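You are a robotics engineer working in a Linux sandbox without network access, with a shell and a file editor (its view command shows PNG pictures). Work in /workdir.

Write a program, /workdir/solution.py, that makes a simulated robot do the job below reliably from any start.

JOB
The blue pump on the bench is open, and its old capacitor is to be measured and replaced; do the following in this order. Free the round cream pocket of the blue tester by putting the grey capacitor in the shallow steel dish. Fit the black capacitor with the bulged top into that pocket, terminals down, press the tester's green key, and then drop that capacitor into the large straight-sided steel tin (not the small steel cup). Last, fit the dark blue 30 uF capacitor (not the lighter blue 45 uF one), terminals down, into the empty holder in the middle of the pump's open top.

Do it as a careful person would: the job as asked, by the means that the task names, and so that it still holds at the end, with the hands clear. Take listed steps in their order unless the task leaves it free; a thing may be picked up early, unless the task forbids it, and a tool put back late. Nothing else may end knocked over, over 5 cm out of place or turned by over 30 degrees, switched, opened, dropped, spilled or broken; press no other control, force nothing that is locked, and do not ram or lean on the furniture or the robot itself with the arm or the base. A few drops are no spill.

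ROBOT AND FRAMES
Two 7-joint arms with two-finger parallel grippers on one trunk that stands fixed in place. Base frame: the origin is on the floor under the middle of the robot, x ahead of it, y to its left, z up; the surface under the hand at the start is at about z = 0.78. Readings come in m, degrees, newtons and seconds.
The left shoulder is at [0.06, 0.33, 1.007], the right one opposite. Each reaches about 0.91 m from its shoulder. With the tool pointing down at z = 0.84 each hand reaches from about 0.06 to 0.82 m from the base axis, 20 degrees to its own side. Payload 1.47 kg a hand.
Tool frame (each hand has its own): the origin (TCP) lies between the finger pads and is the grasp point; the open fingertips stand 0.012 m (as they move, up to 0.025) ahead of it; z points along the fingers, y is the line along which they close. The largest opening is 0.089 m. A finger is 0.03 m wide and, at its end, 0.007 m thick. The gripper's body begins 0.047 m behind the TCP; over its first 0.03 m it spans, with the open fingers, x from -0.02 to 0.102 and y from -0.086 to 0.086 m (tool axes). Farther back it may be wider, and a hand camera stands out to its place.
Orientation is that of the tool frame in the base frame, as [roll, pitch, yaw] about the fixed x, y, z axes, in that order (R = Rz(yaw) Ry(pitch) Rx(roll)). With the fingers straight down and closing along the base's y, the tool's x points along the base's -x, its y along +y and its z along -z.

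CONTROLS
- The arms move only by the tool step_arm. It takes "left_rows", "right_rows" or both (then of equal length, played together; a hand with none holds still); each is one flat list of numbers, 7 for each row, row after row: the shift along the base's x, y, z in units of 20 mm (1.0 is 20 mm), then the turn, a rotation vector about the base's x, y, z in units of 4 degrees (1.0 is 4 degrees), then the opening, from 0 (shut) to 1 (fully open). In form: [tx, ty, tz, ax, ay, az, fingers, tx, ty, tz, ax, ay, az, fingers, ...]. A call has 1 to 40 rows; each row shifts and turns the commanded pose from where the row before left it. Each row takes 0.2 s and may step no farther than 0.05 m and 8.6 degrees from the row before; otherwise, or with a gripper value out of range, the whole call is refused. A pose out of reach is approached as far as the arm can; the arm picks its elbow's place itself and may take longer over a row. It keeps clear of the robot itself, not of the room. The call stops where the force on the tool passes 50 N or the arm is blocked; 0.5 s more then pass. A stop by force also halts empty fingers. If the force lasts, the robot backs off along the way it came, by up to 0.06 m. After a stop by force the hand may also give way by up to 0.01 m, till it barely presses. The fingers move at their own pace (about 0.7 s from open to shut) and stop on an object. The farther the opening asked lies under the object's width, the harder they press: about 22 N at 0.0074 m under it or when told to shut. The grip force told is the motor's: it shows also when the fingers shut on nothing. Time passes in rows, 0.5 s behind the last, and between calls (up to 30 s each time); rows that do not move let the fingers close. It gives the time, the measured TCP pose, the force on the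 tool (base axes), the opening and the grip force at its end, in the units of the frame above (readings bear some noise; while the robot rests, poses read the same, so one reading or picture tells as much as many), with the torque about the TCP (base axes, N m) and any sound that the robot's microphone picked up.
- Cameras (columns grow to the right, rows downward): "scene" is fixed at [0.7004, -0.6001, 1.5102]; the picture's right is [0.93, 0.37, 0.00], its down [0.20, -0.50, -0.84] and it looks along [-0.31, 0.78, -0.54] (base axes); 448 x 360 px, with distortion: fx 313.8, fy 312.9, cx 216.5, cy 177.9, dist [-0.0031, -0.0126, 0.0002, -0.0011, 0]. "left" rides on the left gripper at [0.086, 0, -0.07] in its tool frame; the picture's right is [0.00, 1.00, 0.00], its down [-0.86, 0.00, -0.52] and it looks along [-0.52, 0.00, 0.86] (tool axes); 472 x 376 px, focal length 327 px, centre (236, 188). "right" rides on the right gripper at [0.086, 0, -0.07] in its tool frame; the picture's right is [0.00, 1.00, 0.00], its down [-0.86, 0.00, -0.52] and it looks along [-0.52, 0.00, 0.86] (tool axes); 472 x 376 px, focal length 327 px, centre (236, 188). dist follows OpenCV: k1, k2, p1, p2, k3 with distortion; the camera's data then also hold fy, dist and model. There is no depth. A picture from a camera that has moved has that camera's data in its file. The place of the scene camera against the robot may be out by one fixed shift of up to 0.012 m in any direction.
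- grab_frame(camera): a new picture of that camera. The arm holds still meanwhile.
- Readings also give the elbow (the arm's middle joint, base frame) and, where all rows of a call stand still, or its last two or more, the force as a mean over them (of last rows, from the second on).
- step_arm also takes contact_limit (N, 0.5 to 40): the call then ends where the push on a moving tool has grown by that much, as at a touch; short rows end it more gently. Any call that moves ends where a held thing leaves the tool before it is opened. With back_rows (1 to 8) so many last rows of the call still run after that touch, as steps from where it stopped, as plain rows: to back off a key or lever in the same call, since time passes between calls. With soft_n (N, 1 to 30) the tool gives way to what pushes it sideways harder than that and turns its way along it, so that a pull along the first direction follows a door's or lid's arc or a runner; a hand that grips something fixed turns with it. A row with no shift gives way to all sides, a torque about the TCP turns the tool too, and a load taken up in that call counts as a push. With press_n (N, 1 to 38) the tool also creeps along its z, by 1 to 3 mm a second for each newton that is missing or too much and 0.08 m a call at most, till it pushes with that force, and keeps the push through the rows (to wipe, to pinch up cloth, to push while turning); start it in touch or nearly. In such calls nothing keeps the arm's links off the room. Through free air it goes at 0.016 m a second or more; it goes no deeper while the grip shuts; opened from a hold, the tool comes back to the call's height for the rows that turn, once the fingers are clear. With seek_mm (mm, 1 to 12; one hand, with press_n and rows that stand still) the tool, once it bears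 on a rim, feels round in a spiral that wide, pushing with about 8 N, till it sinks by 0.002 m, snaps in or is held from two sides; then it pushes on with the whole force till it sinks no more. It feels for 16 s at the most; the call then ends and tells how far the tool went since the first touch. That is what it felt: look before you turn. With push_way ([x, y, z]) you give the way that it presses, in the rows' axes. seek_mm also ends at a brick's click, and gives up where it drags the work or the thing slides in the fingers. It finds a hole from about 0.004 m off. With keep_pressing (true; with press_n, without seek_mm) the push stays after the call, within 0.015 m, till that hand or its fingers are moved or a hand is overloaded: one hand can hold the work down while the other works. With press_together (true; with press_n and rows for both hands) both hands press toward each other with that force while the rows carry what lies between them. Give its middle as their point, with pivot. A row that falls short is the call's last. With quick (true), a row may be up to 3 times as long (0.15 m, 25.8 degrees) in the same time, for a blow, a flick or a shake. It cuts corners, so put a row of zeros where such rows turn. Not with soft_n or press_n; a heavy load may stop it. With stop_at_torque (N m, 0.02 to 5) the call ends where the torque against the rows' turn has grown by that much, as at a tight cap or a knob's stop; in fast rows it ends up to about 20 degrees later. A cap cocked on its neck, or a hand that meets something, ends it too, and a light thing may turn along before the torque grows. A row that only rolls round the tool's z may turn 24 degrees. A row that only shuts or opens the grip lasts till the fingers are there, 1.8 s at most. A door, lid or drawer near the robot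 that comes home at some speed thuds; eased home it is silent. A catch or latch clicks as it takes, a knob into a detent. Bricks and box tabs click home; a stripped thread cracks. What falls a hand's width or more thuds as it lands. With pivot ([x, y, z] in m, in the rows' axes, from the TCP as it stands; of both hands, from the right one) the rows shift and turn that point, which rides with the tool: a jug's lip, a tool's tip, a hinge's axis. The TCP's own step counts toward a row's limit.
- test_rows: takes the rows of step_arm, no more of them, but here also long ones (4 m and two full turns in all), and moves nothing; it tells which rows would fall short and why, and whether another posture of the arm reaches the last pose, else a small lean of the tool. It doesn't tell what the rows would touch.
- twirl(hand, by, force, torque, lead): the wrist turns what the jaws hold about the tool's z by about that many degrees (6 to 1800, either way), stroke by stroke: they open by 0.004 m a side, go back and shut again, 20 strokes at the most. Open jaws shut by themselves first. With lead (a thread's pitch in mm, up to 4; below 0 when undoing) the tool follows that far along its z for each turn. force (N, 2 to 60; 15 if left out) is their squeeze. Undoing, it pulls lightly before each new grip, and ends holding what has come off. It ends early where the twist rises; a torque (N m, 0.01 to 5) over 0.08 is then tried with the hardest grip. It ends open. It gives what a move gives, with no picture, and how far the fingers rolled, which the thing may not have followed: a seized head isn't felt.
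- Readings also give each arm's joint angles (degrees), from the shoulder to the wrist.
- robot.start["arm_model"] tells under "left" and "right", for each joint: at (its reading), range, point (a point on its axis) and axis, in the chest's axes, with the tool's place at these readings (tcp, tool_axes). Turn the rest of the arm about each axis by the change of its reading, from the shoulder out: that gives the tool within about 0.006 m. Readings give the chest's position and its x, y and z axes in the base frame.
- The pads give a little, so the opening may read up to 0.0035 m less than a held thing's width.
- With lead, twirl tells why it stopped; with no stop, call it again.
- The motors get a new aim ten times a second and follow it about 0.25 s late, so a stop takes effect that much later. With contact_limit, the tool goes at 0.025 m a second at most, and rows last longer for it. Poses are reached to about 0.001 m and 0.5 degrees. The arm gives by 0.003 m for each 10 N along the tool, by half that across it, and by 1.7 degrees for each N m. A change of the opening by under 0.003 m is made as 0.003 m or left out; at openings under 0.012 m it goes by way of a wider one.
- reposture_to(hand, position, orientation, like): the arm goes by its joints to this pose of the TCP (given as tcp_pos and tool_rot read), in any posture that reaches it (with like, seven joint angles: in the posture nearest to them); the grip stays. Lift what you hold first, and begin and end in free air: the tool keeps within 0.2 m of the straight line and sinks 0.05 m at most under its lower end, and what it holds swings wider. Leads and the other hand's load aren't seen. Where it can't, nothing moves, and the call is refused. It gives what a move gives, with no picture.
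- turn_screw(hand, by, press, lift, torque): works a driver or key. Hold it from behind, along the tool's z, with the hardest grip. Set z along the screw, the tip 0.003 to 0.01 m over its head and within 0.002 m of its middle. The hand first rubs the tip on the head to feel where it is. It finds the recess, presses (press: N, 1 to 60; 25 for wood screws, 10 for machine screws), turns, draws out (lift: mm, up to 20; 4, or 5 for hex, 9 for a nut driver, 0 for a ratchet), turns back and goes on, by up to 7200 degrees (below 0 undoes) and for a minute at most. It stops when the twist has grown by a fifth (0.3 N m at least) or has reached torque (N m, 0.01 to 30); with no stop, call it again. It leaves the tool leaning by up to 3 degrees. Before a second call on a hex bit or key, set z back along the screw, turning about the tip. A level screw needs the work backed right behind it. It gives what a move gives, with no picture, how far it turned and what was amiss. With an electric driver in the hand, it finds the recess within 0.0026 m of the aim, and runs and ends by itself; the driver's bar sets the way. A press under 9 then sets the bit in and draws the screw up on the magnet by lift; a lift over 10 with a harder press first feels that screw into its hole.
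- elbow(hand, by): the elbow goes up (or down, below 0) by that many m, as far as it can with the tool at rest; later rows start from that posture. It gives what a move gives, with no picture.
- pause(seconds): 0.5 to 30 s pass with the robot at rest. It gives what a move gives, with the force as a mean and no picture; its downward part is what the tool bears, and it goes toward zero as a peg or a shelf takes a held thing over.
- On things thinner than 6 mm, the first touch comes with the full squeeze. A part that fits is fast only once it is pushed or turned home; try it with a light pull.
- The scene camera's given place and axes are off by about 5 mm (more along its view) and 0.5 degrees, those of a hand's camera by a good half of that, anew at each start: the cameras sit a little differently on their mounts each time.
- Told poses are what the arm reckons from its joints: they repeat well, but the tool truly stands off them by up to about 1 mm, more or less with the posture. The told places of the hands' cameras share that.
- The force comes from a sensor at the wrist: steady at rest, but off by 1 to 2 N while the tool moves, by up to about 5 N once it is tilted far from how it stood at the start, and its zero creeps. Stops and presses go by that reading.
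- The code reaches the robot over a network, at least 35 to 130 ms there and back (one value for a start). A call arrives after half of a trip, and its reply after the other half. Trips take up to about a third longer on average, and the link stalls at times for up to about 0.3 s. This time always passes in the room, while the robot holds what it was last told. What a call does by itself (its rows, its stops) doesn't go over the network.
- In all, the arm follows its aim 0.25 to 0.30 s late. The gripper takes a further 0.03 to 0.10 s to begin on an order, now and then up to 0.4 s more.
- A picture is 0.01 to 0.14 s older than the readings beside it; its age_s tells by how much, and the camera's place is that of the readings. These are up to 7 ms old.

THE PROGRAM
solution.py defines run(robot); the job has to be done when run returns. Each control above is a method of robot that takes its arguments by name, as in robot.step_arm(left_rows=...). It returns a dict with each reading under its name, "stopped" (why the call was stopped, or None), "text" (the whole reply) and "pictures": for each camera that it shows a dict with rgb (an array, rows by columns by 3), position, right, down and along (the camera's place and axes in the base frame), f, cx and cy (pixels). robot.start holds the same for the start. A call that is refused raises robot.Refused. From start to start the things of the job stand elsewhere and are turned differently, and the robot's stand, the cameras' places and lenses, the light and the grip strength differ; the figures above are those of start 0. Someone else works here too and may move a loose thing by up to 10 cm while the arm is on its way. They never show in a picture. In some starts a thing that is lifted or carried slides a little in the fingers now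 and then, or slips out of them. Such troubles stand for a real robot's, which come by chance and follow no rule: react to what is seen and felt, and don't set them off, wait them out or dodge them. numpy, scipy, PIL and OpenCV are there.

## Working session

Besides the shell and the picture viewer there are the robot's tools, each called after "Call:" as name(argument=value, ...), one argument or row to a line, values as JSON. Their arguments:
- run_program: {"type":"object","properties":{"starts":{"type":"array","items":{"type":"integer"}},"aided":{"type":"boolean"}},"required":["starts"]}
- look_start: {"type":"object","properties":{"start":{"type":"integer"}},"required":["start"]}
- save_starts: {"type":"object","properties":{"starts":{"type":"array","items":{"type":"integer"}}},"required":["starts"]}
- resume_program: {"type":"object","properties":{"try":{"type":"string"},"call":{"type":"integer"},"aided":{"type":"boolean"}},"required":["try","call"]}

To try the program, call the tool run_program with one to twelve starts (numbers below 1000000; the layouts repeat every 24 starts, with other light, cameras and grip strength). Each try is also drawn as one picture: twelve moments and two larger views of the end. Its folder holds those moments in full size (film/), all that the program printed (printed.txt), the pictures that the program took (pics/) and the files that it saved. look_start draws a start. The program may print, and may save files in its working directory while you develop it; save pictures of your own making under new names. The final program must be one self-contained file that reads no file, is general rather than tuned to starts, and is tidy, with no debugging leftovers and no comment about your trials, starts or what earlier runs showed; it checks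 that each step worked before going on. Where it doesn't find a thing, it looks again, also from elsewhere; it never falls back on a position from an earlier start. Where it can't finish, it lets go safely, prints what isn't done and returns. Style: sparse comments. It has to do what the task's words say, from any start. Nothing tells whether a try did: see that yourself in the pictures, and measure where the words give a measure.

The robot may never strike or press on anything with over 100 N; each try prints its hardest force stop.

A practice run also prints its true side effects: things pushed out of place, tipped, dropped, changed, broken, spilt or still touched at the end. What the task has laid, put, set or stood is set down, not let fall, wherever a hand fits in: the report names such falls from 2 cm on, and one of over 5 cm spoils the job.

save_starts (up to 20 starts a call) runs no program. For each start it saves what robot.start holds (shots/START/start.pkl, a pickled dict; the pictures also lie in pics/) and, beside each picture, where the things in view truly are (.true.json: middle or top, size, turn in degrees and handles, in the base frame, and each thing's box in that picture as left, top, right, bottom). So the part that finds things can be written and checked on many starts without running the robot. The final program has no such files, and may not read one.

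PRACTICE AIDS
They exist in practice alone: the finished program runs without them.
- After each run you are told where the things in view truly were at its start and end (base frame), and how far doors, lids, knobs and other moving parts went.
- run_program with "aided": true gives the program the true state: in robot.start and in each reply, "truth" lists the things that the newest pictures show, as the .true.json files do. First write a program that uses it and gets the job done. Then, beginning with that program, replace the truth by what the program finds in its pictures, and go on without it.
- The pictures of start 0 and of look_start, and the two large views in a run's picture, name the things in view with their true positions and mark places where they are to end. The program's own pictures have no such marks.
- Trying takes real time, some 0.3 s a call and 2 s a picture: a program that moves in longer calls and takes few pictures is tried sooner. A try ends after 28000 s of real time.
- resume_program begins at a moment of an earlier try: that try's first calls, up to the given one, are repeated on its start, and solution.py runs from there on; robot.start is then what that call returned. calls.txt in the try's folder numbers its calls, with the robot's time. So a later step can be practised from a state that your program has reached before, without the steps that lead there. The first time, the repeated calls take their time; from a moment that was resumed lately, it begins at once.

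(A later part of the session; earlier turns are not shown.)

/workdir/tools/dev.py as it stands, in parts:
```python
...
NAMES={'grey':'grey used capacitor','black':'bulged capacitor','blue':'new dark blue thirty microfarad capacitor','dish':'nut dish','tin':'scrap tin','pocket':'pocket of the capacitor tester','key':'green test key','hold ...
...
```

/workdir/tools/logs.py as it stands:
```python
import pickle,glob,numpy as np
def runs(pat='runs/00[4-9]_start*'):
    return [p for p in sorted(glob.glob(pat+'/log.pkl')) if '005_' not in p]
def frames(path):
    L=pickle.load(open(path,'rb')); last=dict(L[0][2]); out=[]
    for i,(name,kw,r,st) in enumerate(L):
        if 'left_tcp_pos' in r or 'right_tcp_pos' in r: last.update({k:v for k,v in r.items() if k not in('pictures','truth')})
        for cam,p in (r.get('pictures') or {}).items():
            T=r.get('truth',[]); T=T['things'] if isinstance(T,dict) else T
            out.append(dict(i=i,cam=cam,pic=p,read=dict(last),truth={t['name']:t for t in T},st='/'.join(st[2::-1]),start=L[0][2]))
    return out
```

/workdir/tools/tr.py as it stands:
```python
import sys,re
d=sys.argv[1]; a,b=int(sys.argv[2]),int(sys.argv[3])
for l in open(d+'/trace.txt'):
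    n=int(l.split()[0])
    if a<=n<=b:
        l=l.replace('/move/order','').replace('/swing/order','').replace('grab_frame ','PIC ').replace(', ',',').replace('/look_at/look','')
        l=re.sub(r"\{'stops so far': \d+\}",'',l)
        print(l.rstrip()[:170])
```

Call:
run_program(
  starts=[75,76,77,78,79,80,81,82,83,84],
  aided=true,
)

```text
start 75: the program ran to its end; ended at 133 s after 57 calls; force stops 0; side effects: none; picture: runs/027_start75/film.png
truly, at the start (base frame, m): grey used capacitor middle [0.7, 0.215, 0.843], turned -90.0 degrees; nut dish middle [0.565, 0.045, 0.801], turned -99.0 degrees; bulged capacitor middle [0.564, 0.222, 0.825], turned -35.0 degrees; pocket of the capacitor tester top [0.7, 0.215, 0.801], turned -90.0 degrees; green test key middle [0.7, 0.12, 0.836], slid to -0.0 (shut 0.0, open 0.004); scrap tin middle [0.322, 0.533, 0.825], turned -108.0 degrees; new dark blue thirty microfarad capacitor middle [0.417, 0.389, 0.822], turned -77.0 degrees; blue pump capacitor holder top [0.6, 0.54, 1.049], turned -90.0 degrees
truly, at the end (base frame, m): grey used capacitor middle [0.7, 0.215, 0.843], turned -90.0 degrees; nut dish middle [0.565, 0.045, 0.801], turned -99.0 degrees; bulged capacitor middle [0.564, 0.222, 0.825], turned -35.0 degrees; pocket of the capacitor tester top [0.7, 0.215, 0.801], turned -90.0 degrees; green test key middle [0.7, 0.12, 0.836], slid to -0.0 (shut 0.0, open 0.004); scrap tin middle [0.322, 0.533, 0.825], turned -108.0 degrees; new dark blue thirty microfarad capacitor middle [0.6, 0.54, 1.091], turned 67.0 degrees
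truly, parts that move: green test key slides from 0 (shut) to 4 (open) mm: -0 at the start, -0 to -0 on the way, -0 at the end; orange breaker lever turns from -32 (shut) to 32 (open) degrees: -32 at the start, -32 to -32 on the way, -32 at the end; blue pump impeller turns from 0 (shut) to 360 (open) degrees: 0 at the start, 0 to 0 on the way, 0 at the end
INJECTED [-0.112 -0.086] 1.153
the blue capacitor slipped out of the fingers
OK

start 76: the program ran to its end; ended at 102 s after 53 calls; force stops 0; side effects: none; picture: runs/027_start76/film.png
truly, at the start (base frame, m): grey used capacitor middle [0.85, -0.035, 0.843], turned -90.0 degrees; nut dish middle [0.524, -0.199, 0.801], turned 116.0 degrees; bulged capacitor middle [0.633, -0.024, 0.825], turned 35.0 degrees; pocket of the capacitor tester top [0.85, -0.035, 0.801], turned -90.0 degrees; green test key middle [0.85, -0.13, 0.836], slid to -0.0 (shut 0.0, open 0.004); scrap tin middle [0.464, 0.341, 0.825], turned 167.0 degrees; new dark blue thirty microfarad capacitor middle [0.524, 0.125, 0.822], turned 65.0 degrees
truly, at the end (base frame, m): grey used capacitor middle [0.85, -0.035, 0.843], turned -90.0 degrees; nut dish middle [0.524, -0.199, 0.801], turned 116.0 degrees; bulged capacitor middle [0.633, -0.024, 0.825], turned 35.0 degrees; pocket of the capacitor tester top [0.85, -0.035, 0.801], turned -90.0 degrees; green test key middle [0.85, -0.13, 0.836], slid to -0.0 (shut 0.0, open 0.004); scrap tin middle [0.464, 0.341, 0.825], turned 167.0 degrees; new dark blue thirty microfarad capacitor middle [0.749, 0.29, 1.091], turned 92.0 degrees
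truly, parts that move: green test key slides from 0 (shut) to 4 (open) mm: -0 at the start, -0 to -0 on the way, -0 at the end; blue pump impeller turns from 0 (shut) to 360 (open) degrees: 0 at the start, 0 to 0 on the way, 0 at the end; right bench drawer slides from 0 (shut) to 330 (open) mm: 0 at the start, 0 to 0 on the way, 0 at the end
INJECTED [-0.055  0.001] 1.128
the blue capacitor slipped out of the fingers
OK

start 77: the program ran to its end; ended at 172 s after 80 calls; force stops 0; side effects: none; picture: runs/027_start77/film.png
truly, at the start (base frame, m): grey used capacitor middle [0.65, -0.135, 0.843], turned -90.0 degrees; nut dish middle [0.416, -0.336, 0.801], turned -87.0 degrees; bulged capacitor middle [0.431, -0.185, 0.825], turned -177.0 degrees; pocket of the capacitor tester top [0.65, -0.135, 0.801], turned -90.0 degrees; green test key middle [0.65, -0.23, 0.836], slid to -0.0 (shut 0.0, open 0.004); scrap tin middle [0.346, 0.15, 0.825], turned -52.0 degrees; new dark blue thirty microfarad capacitor middle [0.397, 0.028, 0.822], turned -109.0 degrees; blue pump capacitor holder top [0.55, 0.19, 1.049], turned -90.0 degrees; blue submersible pump middle [0.548, 0.151, 0.947], turned -90.0 degrees; blue pump cord middle [0.596, 0.041, 0.923]
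truly, at the end (base frame, m): grey used capacitor middle [0.65, -0.135, 0.843], turned -90.0 degrees; nut dish middle [0.416, -0.336, 0.801], turned -87.0 degrees; bulged capacitor middle [0.431, -0.185, 0.825], turned -177.0 degrees; pocket of the capacitor tester top [0.65, -0.135, 0.801], turned -90.0 degrees; green test key middle [0.65, -0.23, 0.836], slid to -0.0 (shut 0.0, open 0.004); scrap tin middle [0.35, 0.149, 0.825], turned -51.0 degrees; new dark blue thirty microfarad capacitor middle [0.552, 0.19, 1.091], turned -74.0 degrees
truly, parts that move: green test key slides from 0 (shut) to 4 (open) mm: -0 at the start, -0 to -0 on the way, -0 at the end; right bench drawer slides from 0 (shut) to 330 (open) mm: 0 at the start, 0 to 0 on the way, 0 at the end; blue pump impeller turns from 0 (shut) to 360 (open) degrees: 0 at the start, 0 to 0 on the way, 0 at the end; orange breaker lever turns from -32 (shut) to 32 (open) degrees: -32 at the start, -32 to -32 on the way, -32 at the end
INJECTED [-0.167 -0.04 ] 1.154
the blue capacitor slipped out of the fingers
OK

start 78: the program ran to its end; ended at 510 s after 126 calls; force stops 0; side effects: new cap on the floor; picture: runs/027_start78/film.png
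truly, at the start (base frame, m): grey used capacitor middle [0.7, 0.115, 0.843], turned -90.0 degrees; nut dish middle [0.527, -0.114, 0.801], turned 121.0 degrees; bulged capacitor middle [0.487, 0.036, 0.825], turned 174.0 degrees; pocket of the capacitor tester top [0.7, 0.115, 0.801], turned -90.0 degrees; green test key middle [0.7, 0.02, 0.836], slid to -0.0 (shut 0.0, open 0.004); scrap tin middle [0.374, 0.434, 0.825], turned -127.0 degrees; new dark blue thirty microfarad capacitor middle [0.432, 0.171, 0.822], turned 71.0 degrees
truly, at the end (base frame, m): grey used capacitor middle [0.7, 0.115, 0.843], turned -90.0 degrees; nut dish middle [0.527, -0.114, 0.801], turned 121.0 degrees; bulged capacitor middle [0.487, 0.036, 0.825], turned 174.0 degrees; pocket of the capacitor tester top [0.7, 0.115, 0.801], turned -90.0 degrees; green test key middle [0.7, 0.02, 0.836], slid to -0.0 (shut 0.0, open 0.004); scrap tin middle [0.374, 0.434, 0.825], turned -127.0 degrees; new dark blue thirty microfarad capacitor middle [0.42, -0.019, 0.02], turned 81.0 degrees
truly, parts that move: green test key slides from 0 (shut) to 4 (open) mm: -0 at the start, -0 to -0 on the way, -0 at the end; right bench drawer slides from 0 (shut) to 330 (open) mm: 0 at the start, 0 to 0 on the way, 0 at the end; orange breaker lever turns from -32 (shut) to 32 (open) degrees: -32 at the start, -32 to -32 on the way, -32 at the end
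INJECTED [-0.078 -0.076] 1.152
the blue capacitor slipped out of the fingers
GIVEUP the blue capacitor cannot be found

start 79: the program ran to its end; ended at 99 s after 54 calls; force stops 0; side effects: none; picture: runs/027_start79/film.png
truly, at the start (base frame, m): grey used capacitor middle [0.75, 0.165, 0.843], turned -90.0 degrees; nut dish middle [0.517, -0.028, 0.801], turned -162.0 degrees; bulged capacitor middle [0.438, 0.156, 0.825], turned 10.0 degrees; pocket of the capacitor tester top [0.75, 0.165, 0.801], turned -90.0 degrees; green test key middle [0.75, 0.07, 0.836], slid to -0.0 (shut 0.0, open 0.004); scrap tin middle [0.374, 0.528, 0.825], turned -76.0 degrees; new dark blue thirty microfarad capacitor middle [0.478, 0.312, 0.822], turned 28.0 degrees
truly, at the end (base frame, m): grey used capacitor middle [0.75, 0.165, 0.843], turned -90.0 degrees; nut dish middle [0.517, -0.028, 0.801], turned -162.0 degrees; bulged capacitor middle [0.438, 0.156, 0.825], turned 10.0 degrees; pocket of the capacitor tester top [0.75, 0.165, 0.801], turned -90.0 degrees; green test key middle [0.75, 0.07, 0.836], slid to -0.0 (shut 0.0, open 0.004); scrap tin middle [0.374, 0.528, 0.825], turned -76.0 degrees; new dark blue thirty microfarad capacitor middle [0.651, 0.491, 1.091], turned 26.0 degrees
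truly, parts that move: green test key slides from 0 (shut) to 4 (open) mm: -0 at the start, -0 to -0 on the way, -0 at the end; blue pump impeller turns from 0 (shut) to 360 (open) degrees: 0 at the start, 0 to 0 on the way, 0 at the end; right bench drawer slides from 0 (shut) to 330 (open) mm: 0 at the start, 0 to 0 on the way, 0 at the end
INJECTED [-0.001 -0.001] 1.13
the blue capacitor slipped out of the fingers
OK

start 80: the program ran to its end; ended at 735 s after 215 calls; force stops 0; side effects: none; picture: runs/027_start80/film.png
truly, at the start (base frame, m): grey used capacitor middle [0.7, 0.215, 0.843], turned -90.0 degrees; nut dish middle [0.561, 0.084, 0.801], turned 4.0 degrees; bulged capacitor middle [0.5, 0.246, 0.825], turned 36.0 degrees; pocket of the capacitor tester top [0.7, 0.215, 0.801], turned -90.0 degrees; green test key middle [0.7, 0.12, 0.836], slid to -0.0 (shut 0.0, open 0.004); scrap tin middle [0.307, 0.562, 0.825], turned -108.0 degrees; new dark blue thirty microfarad capacitor middle [0.418, 0.359, 0.822], turned -171.0 degrees
truly, at the end (base frame, m): 
truly, parts that move: green test key slides from 0 (shut) to 4 (open) mm: -0 at the start, -0 to -0 on the way, -0 at the end; blue pump impeller turns from 0 (shut) to 360 (open) degrees: 0 at the start, 0 to 0 on the way, 0 at the end
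INJECTED [-0.113 -0.1  ] 1.152
the blue capacitor slipped out of the fingers
the blue capacitor is not where it was
GIVEUP the blue capacitor cannot be found

start 81: the program ran to its end; ended at 159 s after 75 calls; force stops 0; side effects: none; picture: runs/027_start81/film.png
truly, at the start (base frame, m): grey used capacitor middle [0.65, -0.035, 0.843], turned -90.0 degrees; nut dish middle [0.514, -0.19, 0.801], turned 89.0 degrees; bulged capacitor middle [0.514, -0.045, 0.825], turned 153.0 degrees; pocket of the capacitor tester top [0.65, -0.035, 0.801], turned -90.0 degrees; green test key middle [0.65, -0.13, 0.836], slid to -0.0 (shut 0.0, open 0.004); scrap tin middle [0.347, 0.326, 0.825], turned -168.0 degrees; new dark blue thirty microfarad capacitor middle [0.486, 0.064, 0.822], turned 35.0 degrees; blue submersible pump middle [0.548, 0.251, 0.947], turned -90.0 degrees; blue pump cord middle [0.598, 0.14, 0.921]
truly, at the end (base frame, m): grey used capacitor middle [0.65, -0.035, 0.843], turned -90.0 degrees; nut dish middle [0.514, -0.19, 0.801], turned 89.0 degrees; bulged capacitor middle [0.514, -0.045, 0.825], turned 153.0 degrees; pocket of the capacitor tester top [0.65, -0.035, 0.801], turned -90.0 degrees; green test key middle [0.65, -0.13, 0.836], slid to -0.0 (shut 0.0, open 0.004); scrap tin middle [0.347, 0.326, 0.825], turned -168.0 degrees; new dark blue thirty microfarad capacitor middle [0.551, 0.289, 1.091], turned 2.0 degrees
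truly, parts that move: green test key slides from 0 (shut) to 4 (open) mm: -0 at the start, -0 to -0 on the way, -0 at the end; blue pump impeller turns from 0 (shut) to 360 (open) degrees: -0 at the start, -0 to -0 on the way, -0 at the end
INJECTED [-0.056  0.005] 1.13
the blue capacitor slipped out of the fingers
OK

start 82: the program ran to its end; ended at 95 s after 53 calls; force stops 0; side effects: none; picture: runs/027_start82/film.png
truly, at the start (base frame, m): grey used capacitor middle [0.65, -0.035, 0.843], turned -90.0 degrees; nut dish middle [0.414, -0.185, 0.801], turned 101.0 degrees; bulged capacitor middle [0.431, 0.006, 0.825], turned -63.0 degrees; pocket of the capacitor tester top [0.65, -0.035, 0.801], turned -90.0 degrees; green test key middle [0.65, -0.13, 0.836], slid to -0.0 (shut 0.0, open 0.004); scrap tin middle [0.316, 0.2, 0.825], turned 19.0 degrees; new dark blue thirty microfarad capacitor middle [0.334, 0.041, 0.822], turned 2.0 degrees
truly, at the end (base frame, m): grey used capacitor middle [0.65, -0.035, 0.843], turned -90.0 degrees; nut dish middle [0.414, -0.185, 0.801], turned 101.0 degrees; bulged capacitor middle [0.431, 0.006, 0.825], turned -63.0 degrees; pocket of the capacitor tester top [0.65, -0.035, 0.801], turned -90.0 degrees; green test key middle [0.65, -0.13, 0.836], slid to -0.0 (shut 0.0, open 0.004); scrap tin middle [0.316, 0.2, 0.825], turned 19.0 degrees; new dark blue thirty microfarad capacitor middle [0.55, 0.29, 1.091], turned 33.0 degrees
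truly, parts that move: green test key slides from 0 (shut) to 4 (open) mm: -0 at the start, -0 to -0 on the way, -0 at the end; right bench drawer slides from 0 (shut) to 330 (open) mm: 0 at the start, 0 to 0 on the way, 0 at the end; blue pump impeller turns from 0 (shut) to 360 (open) degrees: 0 at the start, 0 to 0 on the way, 0 at the end
INJECTED [0. 0.] 1.13
the blue capacitor slipped out of the fingers
OK

start 83: the program ran to its end; ended at 104 s after 54 calls; force stops 0; side effects: none; picture: runs/027_start83/film.png
truly, at the start (base frame, m): grey used capacitor middle [0.7, -0.285, 0.843], turned -90.0 degrees; nut dish middle [0.513, -0.43, 0.801], turned 0.0 degrees; bulged capacitor middle [0.454, -0.294, 0.825], turned 5.0 degrees; pocket of the capacitor tester top [0.7, -0.285, 0.801], turned -90.0 degrees; green test key middle [0.7, -0.38, 0.836], slid to -0.0 (shut 0.0, open 0.004); scrap tin middle [0.401, 0.099, 0.825], turned 40.0 degrees; new dark blue thirty microfarad capacitor middle [0.449, -0.122, 0.822], turned 75.0 degrees; blue submersible pump middle [0.598, 0.001, 0.947], turned -90.0 degrees; blue pump cord middle [0.646, -0.109, 0.923]
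truly, at the end (base frame, m): grey used capacitor middle [0.7, -0.285, 0.843], turned -90.0 degrees; nut dish middle [0.513, -0.43, 0.801], turned 0.0 degrees; bulged capacitor middle [0.454, -0.294, 0.825], turned 5.0 degrees; pocket of the capacitor tester top [0.7, -0.285, 0.801], turned -90.0 degrees; green test key middle [0.7, -0.38, 0.836], slid to -0.0 (shut 0.0, open 0.004); scrap tin middle [0.401, 0.099, 0.825], turned 40.0 degrees; new dark blue thirty microfarad capacitor middle [0.602, 0.04, 1.091], turned 59.0 degrees
truly, parts that move: green test key slides from 0 (shut) to 4 (open) mm: -0 at the start, -0 to -0 on the way, -0 at the end; right bench drawer slides from 0 (shut) to 330 (open) mm: 0 at the start, 0 to 0 on the way, 0 at the end
INJECTED [-0. -0.] 1.128
the blue capacitor slipped out of the fingers
OK

start 84: the program ran to its end; ended at 226 s after 84 calls; force stops 0; side effects: new cap was dropped, not set down; picture: runs/027_start84/film.png
truly, at the start (base frame, m): grey used capacitor middle [0.7, -0.085, 0.843], turned -90.0 degrees; nut dish middle [0.564, -0.266, 0.801], turned 76.0 degrees; bulged capacitor middle [0.495, -0.017, 0.825], turned -126.0 degrees; pocket of the capacitor tester top [0.7, -0.085, 0.801], turned -90.0 degrees; green test key middle [0.7, -0.18, 0.836], slid to -0.0 (shut 0.0, open 0.004); scrap tin middle [0.356, 0.154, 0.825], turned 144.0 degrees; new dark blue thirty microfarad capacitor middle [0.395, 0.004, 0.822], turned 1.0 degrees
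truly, at the end (base frame, m): grey used capacitor middle [0.7, -0.085, 0.843], turned -90.0 degrees; nut dish middle [0.564, -0.266, 0.801], turned 76.0 degrees; bulged capacitor middle [0.496, -0.019, 0.825], turned -128.0 degrees; pocket of the capacitor tester top [0.7, -0.085, 0.801], turned -90.0 degrees; green test key middle [0.7, -0.18, 0.836], slid to -0.0 (shut 0.0, open 0.004); scrap tin middle [0.356, 0.154, 0.825], turned 144.0 degrees; new dark blue thirty microfarad capacitor middle [0.475, 0.067, 0.8], turned 74.0 degrees
truly, parts that move: green test key slides from 0 (shut) to 4 (open) mm: -0 at the start, -0 to -0 on the way, -0 at the end; blue pump impeller turns from 0 (shut) to 360 (open) degrees: 0 at the start, 0 to 0 on the way, 0 at the end; right bench drawer slides from 0 (shut) to 330 (open) mm: 0 at the start, 0 to 0 on the way, 0 at the end
INJECTED [-0.11  -0.108] 1.152
the blue capacitor slipped out of the fingers
the blue capacitor slipped out of the fingers
the spot is out of reach with this grip
the spot is out of reach with this grip
the spot is out of reach with this grip
the spot is out of reach with this grip
the spot is out of reach with this grip
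the spot is out of reach with this grip
the spot is out of reach with this grip
the spot is out of reach with this grip
the spot is out of reach with this grip
the spot is out of reach with this grip
the spot is out of reach with this grip
the spot is out of reach with this grip
the spot is out of reach with this grip
the spot is out of reach with this grip
the spot is out of reach with this grip
the spot is out of reach with this grip
the spot is out of reach with this grip
GIVEUP the blue capacitor does not get into the holder
```

```bash
cd /workdir && python tools/check.py runs/027_* | grep lost | cut -c1-140; python tools/tr.py runs/027_start84 40 84 | cut -c1-120; python - <<'EOF'
import sys; sys.path.insert(0,'/workdir/tools')
from logs import *; from dev import NAMES
for d in ('80','84'):
  last=None
  for f in frames(f'runs/027_start{d}/log.pkl'):
    t=f['truth'].get(NAMES['blue'])
    if t and f['cam']!='scene':
        k=(t['centre'],t.get('tilt'))
        print(f['i'],k if k!=last else '',end=' '); last=k
  print()
EOF
```

```text
   19 blue lost in take/travel/swing/_inj 8.1s after grip, up 0.374 away 0.097 -> [0.47 0.39 0.8 ] tilt 90
   21 blue lost in put/lower/_inj 11.7s after grip, up 0.349 away 0.241 -> [0.7  0.3  1.14] tilt 0
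   16 blue lost in take/travel/swing/_inj 8.7s after grip, up 0.373 away 0.126 -> [0.41 0.37 0.8 ] tilt 90
   18 blue lost in take/travel/swing/_inj 8.4s after grip, up 0.373 away 0.214 -> [ 0.42 -0.02  0.02] tilt 90
   22 blue lost in put/lower/_inj 12.5s after grip, up 0.350 away 0.248 -> [0.65 0.49 1.09] tilt 0
   19 blue lost in take/travel/swing/_inj 9.3s after grip, up 0.374 away 0.108 -> [0.47 0.53 0.8 ] tilt 90
   19 blue lost in put/lower/_inj 11.3s after grip, up 0.352 away 0.231 -> [0.55 0.32 1.11] tilt 90
   21 blue lost in put/lower/_inj 10.4s after grip, up 0.349 away 0.329 -> [0.55 0.29 1.09] tilt 0
   21 blue lost in put/lower/_inj 11.8s after grip, up 0.347 away 0.222 -> [0.6  0.04 1.09] tilt 0
   16 blue lost in take/travel/swing/_inj 9.9s after grip, up 0.372 away 0.163 -> [0.49 0.06 0.8 ] tilt 90
   37 blue lost in pick/_inj 1.7s after grip, up 0.051 away 0.006 -> [0.5  0.06 0.8 ] tilt 90
40 105.6 move/_inj/order r [0.4901,0.025,0.9344] [172.0,21.7,91.9] F [0.1,0.6,-0.2] o 0.0488 0.1
41 107.2 swing/_inj/order r [0.4616,0.0009,1.1153] [-180.0,-31.1,39.6] F [0.6,-0.7,0.1] o 0.0488 0.1
42 108.7 move/_inj/order r [0.4619,0.0022,1.1156] [-180.0,-31.1,39.6] F [0.4,-0.1,0.2] o 0.0888 0.1
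43 PIC tour right #43
44 120.9 swing/_inj/order r [0.4682,0.0345,0.9441] [179.8,-31.1,41.7] F [0.3,-0.5,0.3] o 0.0888 0.1
45 PIC look_closer right #45
46 124.5 swing/_inj/order r [0.3891,0.0263,0.9508] [179.8,-31.2,41.6] F [0.5,-0.7,0.3] o 0.0888 0.0
47 PIC look_closer right #47
48 141.8 swing/_inj/order r [0.502,-0.3507,1.1421] [177.4,-25.9,-5.9] F [0.5,0.0,0.1] o 0.0888 0.1
49 144.4 swing/_inj/order r [0.2279,-0.5287,1.2997] [-180.0,-20.2,-50.0] F [-0.1,0.2,-0.5] o 0.0888 0.1
50 146.8 swing/_inj/order l [0.4454,0.371,1.2357] [-173.4,-22.0,-22.4] F [0.7,-0.1,-0.4] o 0.0883 0.0
51 149.2 swing/_inj/order l [0.4586,0.053,1.1457] [-163.9,-21.2,-91.4] F [0.3,0.1,-0.4] o 0.0883 0.1
52 151.5 swing/_inj/order l [0.4579,0.053,0.9456] [-164.0,-21.1,-91.4] F [0.6,-0.1,-0.2] o 0.0883 0.0
53 PIC transfer/pick/look left #53
54 153.2 move/_inj/order l [0.4778,0.0547,0.8706] [-164.0,-21.1,-90.8] F [0.3,0.1,-0.4] o 0.0664 0.1
55 156.2 move/_inj/order l [0.4924,0.0561,0.813] [-164.0,-21.1,-90.7] F [0.1,0.2,0.1] o 0.0664 0.0
56 PIC transfer/pick/look left #56
57 157.8 move/_inj/order l [0.4924,0.056,0.8136] [-164.0,-21.2,-90.7] F [-0.3,-0.2,2.7] o 0.0397 28.0
58 PIC transfer/pick/look left #58
59 161.3 move/_inj/order l [0.4568,0.0541,0.9456] [-164.1,-21.1,-90.7] F [0.5,0.5,-1.3] o 0.0397 28.1
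60 163.2 swing/_inj/order l [0.4653,0.0648,0.9462] [-174.4,-21.1,-53.5] F [0.4,0.2,-1.7] o 0.0397 28.4
61 165.0 swing/_inj/order l [0.4787,0.0793,0.9483] [-179.8,-21.1,-16.1] F [0.3,0.3,-1.2] o 0.0397 28.0
62 PIC transfer/put/look left #62
63 166.2 move/_inj/order l [0.4791,0.0796,0.9488] [180.0,-20.1,-16.0] F [0.5,0.2,-1.4] o 0.0397 28.4
64 171.4 move/_inj/order l [0.4783,0.0797,0.8355] [180.0,-20.1,-16.1] F [0.5,0.3,-1.0] o 0.0397 27.9
65 PIC transfer/put/look left #65
66 172.7 move/_inj/order l [0.4792,0.0797,0.8273] [-180.0,-19.4,-16.0] F [0.4,0.2,-0.8] o 0.0397 28.0
67 174.3 move/_inj/order l [0.4792,0.0797,0.8152] [179.8,-19.6,-15.9] F [0.6,0.3,-0.1] o 0.0397 28.1 CONTACT
68 175.5 move/_inj/order l [0.4785,0.0797,0.8155] [179.7,-19.1,-15.9] F [0.5,-0.1,-0.1] o 0.0659 0.1
69 177.8 move/_inj/order l [0.4784,0.0793,0.9575] [179.7,-19.1,-15.9] F [0.2,0.3,0.0] o 0.0659 0.0
70 PIC _work/transfer/look left #70
71 191.2 swing/_inj/order l [0.4532,0.0661,0.9448] [-172.3,15.8,-13.7] F [-0.4,0.5,-0.2] o 0.0659 0.0
72 PIC transfer/pick/look left #72
73 192.8 move/_inj/order l [0.4565,0.0758,0.8717] [-172.3,15.9,-13.7] F [0.0,0.4,-0.3] o 0.0488 0.0
74 195.8 move/_inj/order l [0.4583,0.0839,0.812] [-172.2,16.0,-13.7] F [0.1,0.5,-0.4] o 0.0488 0.0
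75 PIC transfer/pick/look left #75
76 197.2 move/_inj/order l [0.4582,0.0832,0.8124] [-172.3,15.9,-13.7] F [0.4,0.3,-0.3] o 0.0397 27.9
77 PIC transfer/pick/look left #77
78 200.7 move/_inj/order l [0.4535,0.0664,0.9458] [-172.3,16.0,-13.7] F [0.1,0.4,-1.3] o 0.0397 27.4
79 216.2 move/_inj/order l [0.4536,0.0667,0.8154] [-172.3,16.0,-13.7] F [0.4,0.3,-1.2] o 0.0397 27.1 CONTACT
80 217.7 move/_inj/order l [0.4536,0.0666,0.8154] [-172.3,16.0,-13.7] F [0.4,0.3,-0.1] o 0.0664 0.1
81 220.2 move/_inj/order l [0.4538,0.0667,0.9354] [-172.3,16.0,-13.7] F [0.3,0.2,-0.1] o 0.0664 0.0
82 222.2 swing/_inj/order l [0.4528,0.0662,1.2329] [180.0,-18.0,-33.9] F [-0.4,0.4,-0.1] o 0.0664 0.0
83 224.6 swing/_inj/order l [0.4255,0.3793,1.28] [-179.7,-18.9,7.8] F [0.3,0.2,-0.6] o 0.0664 0.0
84 226.3 swing/_inj/order l [0.2274,0.5287,1.3] [179.9,-19.9,50.2] F [0.1,0.2,-0.4] o 0.0664 0.0
0 ([0.418, 0.359, 0.822], 0) 0  5  8  10  13  15 ([0.418, 0.359, 0.823], 0) 27 ([0.472, 0.527, 0.8], 90) 32  34  40  43  45 ([0.472, 0.526, 0.8], 90) 52 ([0.411, 0.433, 0.926], 90) 55 ([0.411, 0.433, 0.814], 89) 60 ([0.412, 0.433, 0.8], 90) 63  66  68 ([0.411, 0.433, 0.8], 90) 73 ([0.411, 0.384, 0.949], 180) 76 ([0.411, 0.384, 0.834], 180) 
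0 ([0.395, 0.004, 0.822], 0) 0  5  7  10  12 ([0.395, 0.004, 0.823], 0) 23 ([0.494, 0.057, 0.8], 90) 27  29  31  34  36  43 ([0.496, 0.055, 0.8], 90) 45  47  53  56  58  62 ([0.479, 0.079, 0.933], 89) 65 ([0.479, 0.079, 0.82], 90) 70 ([0.479, 0.079, 0.8], 90) 72  75  77  
```

```bash
cd /workdir; ls; wc -l src/*.py; cat src/a_base.py src/b_motion.py
```

```text
pics
runs
shots
solution.py
src
src_aided
start0
tools
v
  113 src/a_base.py
  283 src/b_motion.py
  353 src/c_eyes.py
   93 src/d_arm.py
  283 src/e_plan.py
  400 src/f_job.py
 1525 total
"""Test the pump's old capacitor, scrap it, and fit the new one."""
from dataclasses import dataclass

import cv2
import numpy as np
from scipy.spatial.transform import Rotation

UP = np.array([0.0, 0.0, 1.0])
BENCH_Z = 0.78
CARRY_Z = 0.895  # nothing loose on the bench stands higher

CAP_RADIUS = 0.02
CAP_LENGTH = {"grey": 0.085, "black": 0.09, "blue": 0.085}
KEY_RADIUS, KEY_TOP, KEY_TRAVEL, KEY_TO_POCKET = 0.012, 0.842, 0.004, 0.095


@dataclass(frozen=True)
class Round:
    """Measures of an upright round container."""
    inner: float
    outer: float
    floor: float
    rim: float


ROUNDS = {
    "pocket": Round(0.0225, 0.034, 0.801, 0.835),
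    "holder": Round(0.022, 0.0245, 1.049, 1.094),
    "dish": Round(0.062, 0.075, 0.7935, 0.822),
    "tin": Round(0.057, 0.060, 0.784, 0.87),
    "spot": Round(0.0, 0.0, BENCH_Z, BENCH_Z),  # a free place on the bench, for taking a new grip
}
SOCKETS = ("pocket", "holder")


class Retry(Exception):
    """The step under way has to begin again with a new look."""


class Regrip(Retry):
    """The load has to be set down and grasped anew."""


class GiveUp(Exception):
    """The job cannot be finished."""


def unit(v):
    return v / np.linalg.norm(v, axis=-1, keepdims=True)


def heading(yaw):
    yaw = np.asarray(yaw, float)
    return np.stack([np.cos(yaw), np.sin(yaw), 0 * yaw], -1)


def at_height(xy, z):
    return np.array([xy[0], xy[1], z])


def tool_axes(yaw, tilt):
    """Fingers closing level, leaning by tilt from straight down toward yaw, the camera leading."""
    out = heading(yaw)
    tilt = np.asarray(tilt, float)[..., None]
    x = np.cos(tilt) * out + np.sin(tilt) * UP
    z = np.sin(tilt) * out - np.cos(tilt) * UP
    return np.stack([x, np.cross(z, x), z], -1)


@dataclass
class Capacitor:
    """The middle of the terminal end, and the way from there to the top."""
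    name: str
    foot: np.ndarray
    axis: np.ndarray

    @property
    def length(self):
        return CAP_LENGTH[self.name]

    @property
    def upright(self):
        return self.axis[2] > 0.98

    @property
    def middle(self):
        return self.point(self.length / 2)

    @property
    def axes(self):
        side = unit(np.cross(self.axis, (1e-4, 0, 1)))
        return np.stack([side, np.cross(self.axis, side), self.axis], 1)

    def point(self, height):
        return self.foot + np.multiply.outer(height, self.axis)

    @property
    def underside(self):
        """The point on which it rests."""
        return self.foot if self.axis[2] > 0.7 else self.middle - CAP_RADIUS * UP

    def moved(self, turn, shift):
        return Capacitor(self.name, turn @ self.foot + shift, turn @ self.axis)

    def settled(self):
        """The same without the errors of measurement that the bench rules out."""
        if self.upright:
            return Capacitor(self.name, self.point(0.07) - 0.07 * UP, UP)
        ends = self.point(np.array([0, self.length]))
        if abs(self.axis[2]) < 0.15 and self.underside[2] < BENCH_Z + 0.007:
            ends[:, 2] = BENCH_Z + CAP_RADIUS
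        return Capacitor(self.name, ends[0], unit(ends[1] - ends[0]))


# ---------------------------------------------------------------- obstacles

class Obstacles:
    """Upright tubes, boxes and rods, for distance queries."""

    def __init__(self, floor=BENCH_Z):
        self.floor = floor
        self.tubes, self.boxes, self.rods = [], [], []

    def tube(self, xy, outer, top, inner=-1.0, bottom=0.0):
        self.tubes.append((xy[0], xy[1], outer, inner, top, bottom))

    def box(self, origin, axes, low, high, top):
        self.boxes.append((origin, axes, (np.add(low, high)) / 2, np.subtract(high, low) / 2, top))

    def rod(self, a, b, radius):
        self.rods.append((np.asarray(a, float), np.subtract(b, a), radius))

    def distance(self, points):
        def prism(side, end):
            return np.hypot(np.maximum(side, 0), np.maximum(end, 0)) + np.minimum(np.maximum(side, end), 0)

        x, y, z = points[..., 0], points[..., 1], points[..., 2]
        best = z - self.floor
        for cx, cy, outer, inner, top, bottom in self.tubes:
            r = np.hypot(x - cx, y - cy)
            best = np.minimum(best, prism(np.maximum(r - outer, inner - r), np.maximum(z - top, bottom - z)))
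        for origin, axes, middle, half, top in self.boxes:
            d = np.abs((points[..., :2] - origin) @ axes.T - middle) - half
            side = np.linalg.norm(np.maximum(d, 0), axis=-1) + np.minimum(d.max(-1), 0)
            best = np.minimum(best, prism(side, z - top))
        for a, ab, radius in self.rods:
            t = np.clip((points - a) @ ab / (ab @ ab + 1e-12), 0, 1)
            best = np.minimum(best, np.linalg.norm(points - a - t[..., None] * ab, axis=-1) - radius)
        return best


class Bench:
    """Where the things are, as last seen."""

    def __init__(self):
        self.places = {}
        self.capacitors = {}
        self.lost = {}  # where each missing capacitor was last

    def note(self, cap):
        self.capacitors[cap.name] = cap.settled()
        return self.capacitors[cap.name]

    def lose(self, name, near):
        self.capacitors.pop(name, None)
        self.lost[name] = near[:2]

    def axes(self):
        """The tester's depth (toward its switch box) and length (from key to pocket)."""
        along = unit(self.places["pocket"] - self.places["key"])
        return np.array([[along[1], -along[0]], along])

    def beside_pocket(self, offset):
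        return self.places["pocket"] + offset @ self.axes()

    def meter(self):
        """The corners of the tester's meter."""
        return np.array([at_height(self.beside_pocket((x, y)), KEY_TOP) for x in (-0.05, 0.05) for y in (-0.26, -0.145)])

    def holds(self, target, cap):
        shape, off = ROUNDS[target], np.linalg.norm(cap.middle[:2] - self.places[target])
        if target in SOCKETS:
            return cap.upright and off < 0.007 and abs(cap.foot[2] - shape.floor) < 0.008
        return off < shape.inner - 0.012 and cap.underside[2] < shape.rim - 0.008

    def obstacles(self, without=(), floor=BENCH_Z):
        found = Obstacles(floor)
        found.tube((-0.09, 0.0), 0.05, 2.0)  # the robot's mast
        if "pocket" in self.places:
            self.add_tester(found)
        if "holder" in self.places:
            self.add_pump(found)
        for name, shape in ROUNDS.items():
            if name in self.places and shape.outer:
                found.tube(self.places[name], shape.outer, shape.rim, shape.inner)
                found.tube(self.places[name], shape.outer, shape.floor)
        for name, cap in self.capacitors.items():
            if name not in without:
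                found.rod(cap.point(0.012), cap.point(cap.length - 0.012), CAP_RADIUS + 0.002)
        return found

    def add_tester(self, found):
        axes, pocket = self.axes(), self.places["pocket"]
        found.box(pocket, axes, (-0.072, -0.28), (0.072, 0.058), 0.802)
        found.box(pocket, axes, (-0.072, -0.28), (0.072, -0.045), 0.831)
        found.box(pocket, axes, (-0.05, -0.26), (0.05, -0.145), 0.842)  # its meter
        found.box(pocket, axes, (0.21, -0.29), (0.38, 0.19), 1.09)  # switch box
        found.box(pocket, axes, (0.175, -0.26), (0.21, 0.16), 1.02)  # its lever and plug
        found.tube(self.beside_pocket((0.29, -0.21)), 0.04, 2.0)  # its conduit
        found.tube(self.beside_pocket((0.147, 0.0)), 0.06, 0.905)  # jug
        found.tube(self.beside_pocket((0.152, -0.155)), 0.05, 0.875)  # cup

    def add_pump(self, found):
        axes, holder = self.axes(), self.places["holder"]
        found.tube(holder, 0.08, ROUNDS["holder"].rim, ROUNDS["holder"].inner)
        found.tube(holder, 0.08, ROUNDS["holder"].floor)
        found.tube(holder, 0.092, 0.9, bottom=0.822)
        for corner in ((1, 1), (1, -1), (-1, 1), (-1, -1)):
            found.tube(holder + 0.062 * np.array(corner) @ axes, 0.018, 1.09, bottom=1.06)
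            found.tube(holder + 0.062 * np.array(corner) @ axes, 0.006, 1.116, bottom=1.06)
        outlet = holder + (0, -0.12) @ axes
        found.rod(at_height(holder, 0.86), at_height(outlet, 0.86), 0.027)
        found.tube(outlet, 0.027, 1.085, bottom=0.86)
        found.tube(outlet, 0.048, 0.975, bottom=0.942)
        cord = [at_height(holder + offset @ axes, z) for offset, z in (
            ((-0.08, 0), 1.065), ((-0.12, -0.005), 1.055), ((-0.132, -0.007), 1.016), ((-0.11, -0.055), 0.97),
            ((-0.07, -0.103), 0.941), ((-0.012, -0.148), 0.912), ((0.055, -0.185), 0.891))]
        cord += [at_height(self.beside_pocket(offset), z) for offset, z in (
            ((0.02, 0.115), 0.865), ((0.11, 0.103), 0.842), ((0.19, 0.1), 0.88))]
        for a, b in zip(cord, cord[1:]):
            found.rod(a, b, 0.008)


# --------------------------------------------------------------- kinematics

FULL_OPENING, GRASP_OPENING, NARROW_OPENING = 0.0887, 0.066, 0.049


def finger_tip(opening):
    """How far the fingertips stand ahead of the TCP; their links swing forward as they close."""
    return np.sqrt(0.055 ** 2 - (opening / 2 - 0.009) ** 2) - 0.030


def hand_balls(tcp, tool, opening, load=None):
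    """Balls that cover the load, the fingers and the gripper at each pose; how many of them are load and fingers."""
    tip, half = finger_tip(opening), opening / 2
    near = [(*load.point(height), CAP_RADIUS + 0.002) for height in (0.018, 0.04, 0.065)] if load else []
    near += [(x, s * (half + 0.004), tip - back, 0.006)
             for s in (-1, 1) for x in (-0.01, 0.01) for back in (0.005, 0.018, 0.031)]
    links = [(0, s * y, z, r) for s in (-1, 1) for y, z, r in (
        (half + 0.014, tip - 0.045, 0.018), (half + 0.026, tip - 0.062, 0.018), (half / 2 + 0.04, -0.075, 0.026),
        (0.015, -0.07, 0.026), (0.042, -0.068, 0.024), (0.02, -0.095, 0.042), (0.015, -0.13, 0.045))]
    rest = [(0.088, 0, -0.078, 0.028), (0.062, 0, -0.11, 0.024), (0, 0, -0.17, 0.048), (0, 0, -0.21, 0.052),
            (0, 0, -0.247, 0.056)]
    local = np.array(near + links + rest)
    return tcp[..., None, :] + local[:, :3] @ tool.swapaxes(-1, -2), local[:, 3], len(near)


class Kinematics:
    """One arm's joints, for many postures at once."""

    def __init__(self, start, hand):
        model = start["arm_model"][hand]
        chest, origin = np.array(start["chest axes"]).T, np.array(start["chest position"])
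        self.zero = np.radians(model["at"])
        self.limits = np.radians(model["range"]) + np.radians([6, -6])
        self.limits[[1, 3], 0] = np.radians([-66, 38])  # the upper arm stays up, and the elbow bent
        self.points = np.array(model["point"]) @ chest.T + origin
        self.axes = unit(np.array(model["axis"]) @ chest.T)
        self.tcp = chest @ model["tcp"] + origin
        self.tool = Rotation.from_matrix(chest @ np.array(model["tool_axes"]).T).as_matrix()
        self.shoulder = self.points[0]
        self.sense = np.sign(self.axes[0, 2])

    def forward(self, q):
        turn, shift = np.eye(3)[None], np.zeros((1, 3))
        points, axes = np.empty((2, len(q), 7, 3))
        for j in range(7):
            points[:, j] = turn @ self.points[j] + shift
            axes[:, j] = turn @ self.axes[j]
            k = np.cross(np.eye(3), self.axes[j])
            angle = (q[:, j] - self.zero[j])[:, None, None]
            turn = turn @ (np.eye(3) + np.sin(angle) * k + (1 - np.cos(angle)) * (k @ k))
            shift = points[:, j] - turn @ self.points[j]
        return turn @ self.tcp + shift, turn @ self.tool, points, axes

    def bearing(self, point):
        way = np.asarray(point)[..., :2] - self.shoulder[:2]
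        return np.arctan2(way[..., 1], way[..., 0])

    def plain_posture(self, position, axes):
        """A first guess, with the elbow up and the whole arm in one upright plane."""
        flange = position - 0.247 * axes[..., 2]
        yaw = self.bearing(flange)
        out = heading(yaw)
        lean = np.arctan2((axes[..., 2] * out).sum(-1), -axes[..., 2, 2])
        r = ((flange - self.shoulder) * out).sum(-1) - 0.076 * np.cos(lean)
        z = flange[:, 2] - self.shoulder[2] - 0.076 * np.sin(lean)
        reach = np.clip(np.hypot(r, z), 0.15, 0.64)
        upper = np.arctan2(r, z) - np.arccos((reach ** 2 + 0.298 ** 2 - 0.351 ** 2) / (2 * reach * 0.298)) - 0.177
        bend = np.arccos((reach ** 2 - 0.298 ** 2 - 0.351 ** 2) / (2 * 0.298 * 0.351)) + 0.4
        side = np.cross(UP, out)
        roll = np.arctan2(-(axes[..., 1] * out).sum(-1), -(axes[..., 1] * side).sum(-1))
        none = np.zeros_like(yaw)
        return np.stack([self.sense * yaw, upper, none, bend, none, np.pi - lean - upper - bend,
                         self.sense * roll], -1)

    def solve(self, position, axes, seed=None):
        """Joint angles for each pose, and whether they reach it; without a seed, the elbow is kept up."""
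        position = np.atleast_2d(position)
        axes = np.broadcast_to(axes, (len(position), 3, 3))
        q = self.plain_posture(position, axes) if seed is None else np.broadcast_to(seed, (len(position), 7))
        pull = np.array([0, 0, -0.4, 0, -0.1, 0, 0]) * (seed is None)
        for step in range(24):
            q = np.clip(q, *self.limits.T)
            tcp, tool, points, joints = self.forward(q)
            turn = Rotation.from_matrix(axes @ tool.transpose(0, 2, 1)).as_rotvec()
            miss = np.hstack([position - tcp, 0.3 * turn])
            jac = np.concatenate([np.cross(joints, tcp[:, None] - points), 0.3 * joints], 2)
            drift = pull * q * (step < 16)
            want = miss - (drift[:, None] @ jac)[:, 0]
            gram = jac.transpose(0, 2, 1) @ jac + 1e-4 * np.eye(6)
            change = drift + (jac @ np.linalg.solve(gram, want[..., None]))[..., 0]
            q = q + change / np.maximum(1, np.abs(change).max(1, keepdims=True) / 0.35)
        return np.clip(q, *self.limits.T), np.linalg.norm(miss, axis=1) < 0.0005

    def clearance(self, q, obstacles, opening, load=None):
        """The room left round the fingers and load, and round the rest of the arm."""
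        tcp, tool, points, joints = self.forward(q)
        centres, radii, close = hand_balls(tcp, tool, opening, load)
        shoulder, elbow, wrist = points[:, 1], points[:, 3], points[:, 5]
        back = joints[:, 4] * np.sign(((elbow - wrist) * joints[:, 4]).sum(1, keepdims=True))
        links = [(wrist + t * back + s * 0.045 * joints[:, 5], 0.055) for t in (0, 0.07) for s in (-1, 1)]
        links += [(wrist + 0.14 * back, 0.07), (wrist + 0.21 * back, 0.07), (wrist + 0.28 * back, 0.08)]
        links += [(elbow, 0.1), ((elbow + shoulder) / 2, 0.075)]
        centres = np.hstack([centres] + [centre[:, None] for centre, _ in links])
        radii = np.append(radii, [radius for _, radius in links])
        room = obstacles.distance(centres) - radii
        off_base = centres[:, :-4] - self.shoulder
        base = np.hypot(np.linalg.norm(off_base[..., :2], axis=-1), np.maximum(off_base[..., 2], 0))
        room[:, :-4] = np.minimum(room[:, :-4], base - 0.07 - radii[:-4])
        return room[:, :close].min(1), room[:, close:].min(1)

    def add_to(self, obstacles, q):
        (tcp,), (tool,), (points,), _ = self.forward(q[None])
        obstacles.tube(self.shoulder, 0.09, self.shoulder[2] + 0.08)
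        obstacles.rod(tcp - 0.05 * tool[:, 2], tcp - 0.22 * tool[:, 2], 0.11)
        obstacles.rod(points[5], points[3], 0.12)
        obstacles.rod(points[3], self.shoulder, 0.13)  # as wide as the robot's own guard takes it

    def route(self, start, goal, obstacles, opening, load=None):
        """The shortest chain of straight joint moves, by up to two stops, that stays clear; or None."""
        def room(q):
            return np.minimum(*self.clearance(q, obstacles, opening, load))

        def clear(a, b):
            count = int(np.abs(b - a).max() / 0.03) + 2
            t = np.linspace(0, 1, count)
            ends = np.minimum(room(np.array([a, b])) - 0.002, 0.02)
            gone = 0.1 * np.abs(b - a).max()
            need = np.minimum(0.02, np.minimum(ends[0] + gone * t, ends[1] + gone * (1 - t)))
            return (room(a + t[:, None] * (b - a)) >= need).all()

        if clear(start, goal):
            return [goal]
        (p0, p1), tools, _, _ = self.forward(np.array([start, goal]))
        tilt = np.arccos(-tools[:, 2, 2])
        spots, axes = [], []
        for t in (0, 0.25, 0.5, 0.75, 1):
            middle = p0 + t * (p1 - p0)
            far = np.linalg.norm(middle[:2] - self.shoulder[:2])
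            for inward in (0, 0.08, 0.16, 0.26):
                for z in (1.0, 1.07, 1.15, 1.23, 1.32):
                    for swing in (-0.35, 0, 0.35):
                        yaw = self.bearing(middle) + swing
                        spots.append(at_height(self.shoulder + max(far - inward, 0.22) * heading(yaw), z))
                        axes.append(tool_axes(yaw, tilt[0] + t * (tilt[1] - tilt[0])))
        stops, reached = self.solve(np.array(spots), np.array(axes))
        raised, _ = self.solve(np.array([p + h * UP for p in (p0, p1) for h in (0.05, 0.12, 0.2)]),
                               np.repeat(tools, 3, 0), np.repeat([start, goal], 3, 0))
        stops = np.vstack([stops[reached], raised])
        stops = stops[room(stops) > 0.025]
        weight = np.array([1, 1, 0.6, 0.8, 0.3, 0.3, 0.15])
        first, last = (np.linalg.norm((stops - end) * weight, axis=1) for end in (start, goal))
        for i in np.argsort(first + last)[:80]:
            if clear(start, stops[i]) and clear(stops[i], goal):
                return [stops[i], goal]
        outs = [i for i in np.argsort(2 * first + last)[:60] if clear(start, stops[i])]
        ins = [i for i in np.argsort(first + 2 * last)[:60] if clear(stops[i], goal)]
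        pairs = sorted((first[i] + np.linalg.norm((stops[i] - stops[j]) * weight) + last[j], i, j)
                       for i in outs for j in ins)
        for _, i, j in pairs[:300]:
            if clear(stops[i], stops[j]):
                return [stops[i], stops[j], goal]
        return None
```

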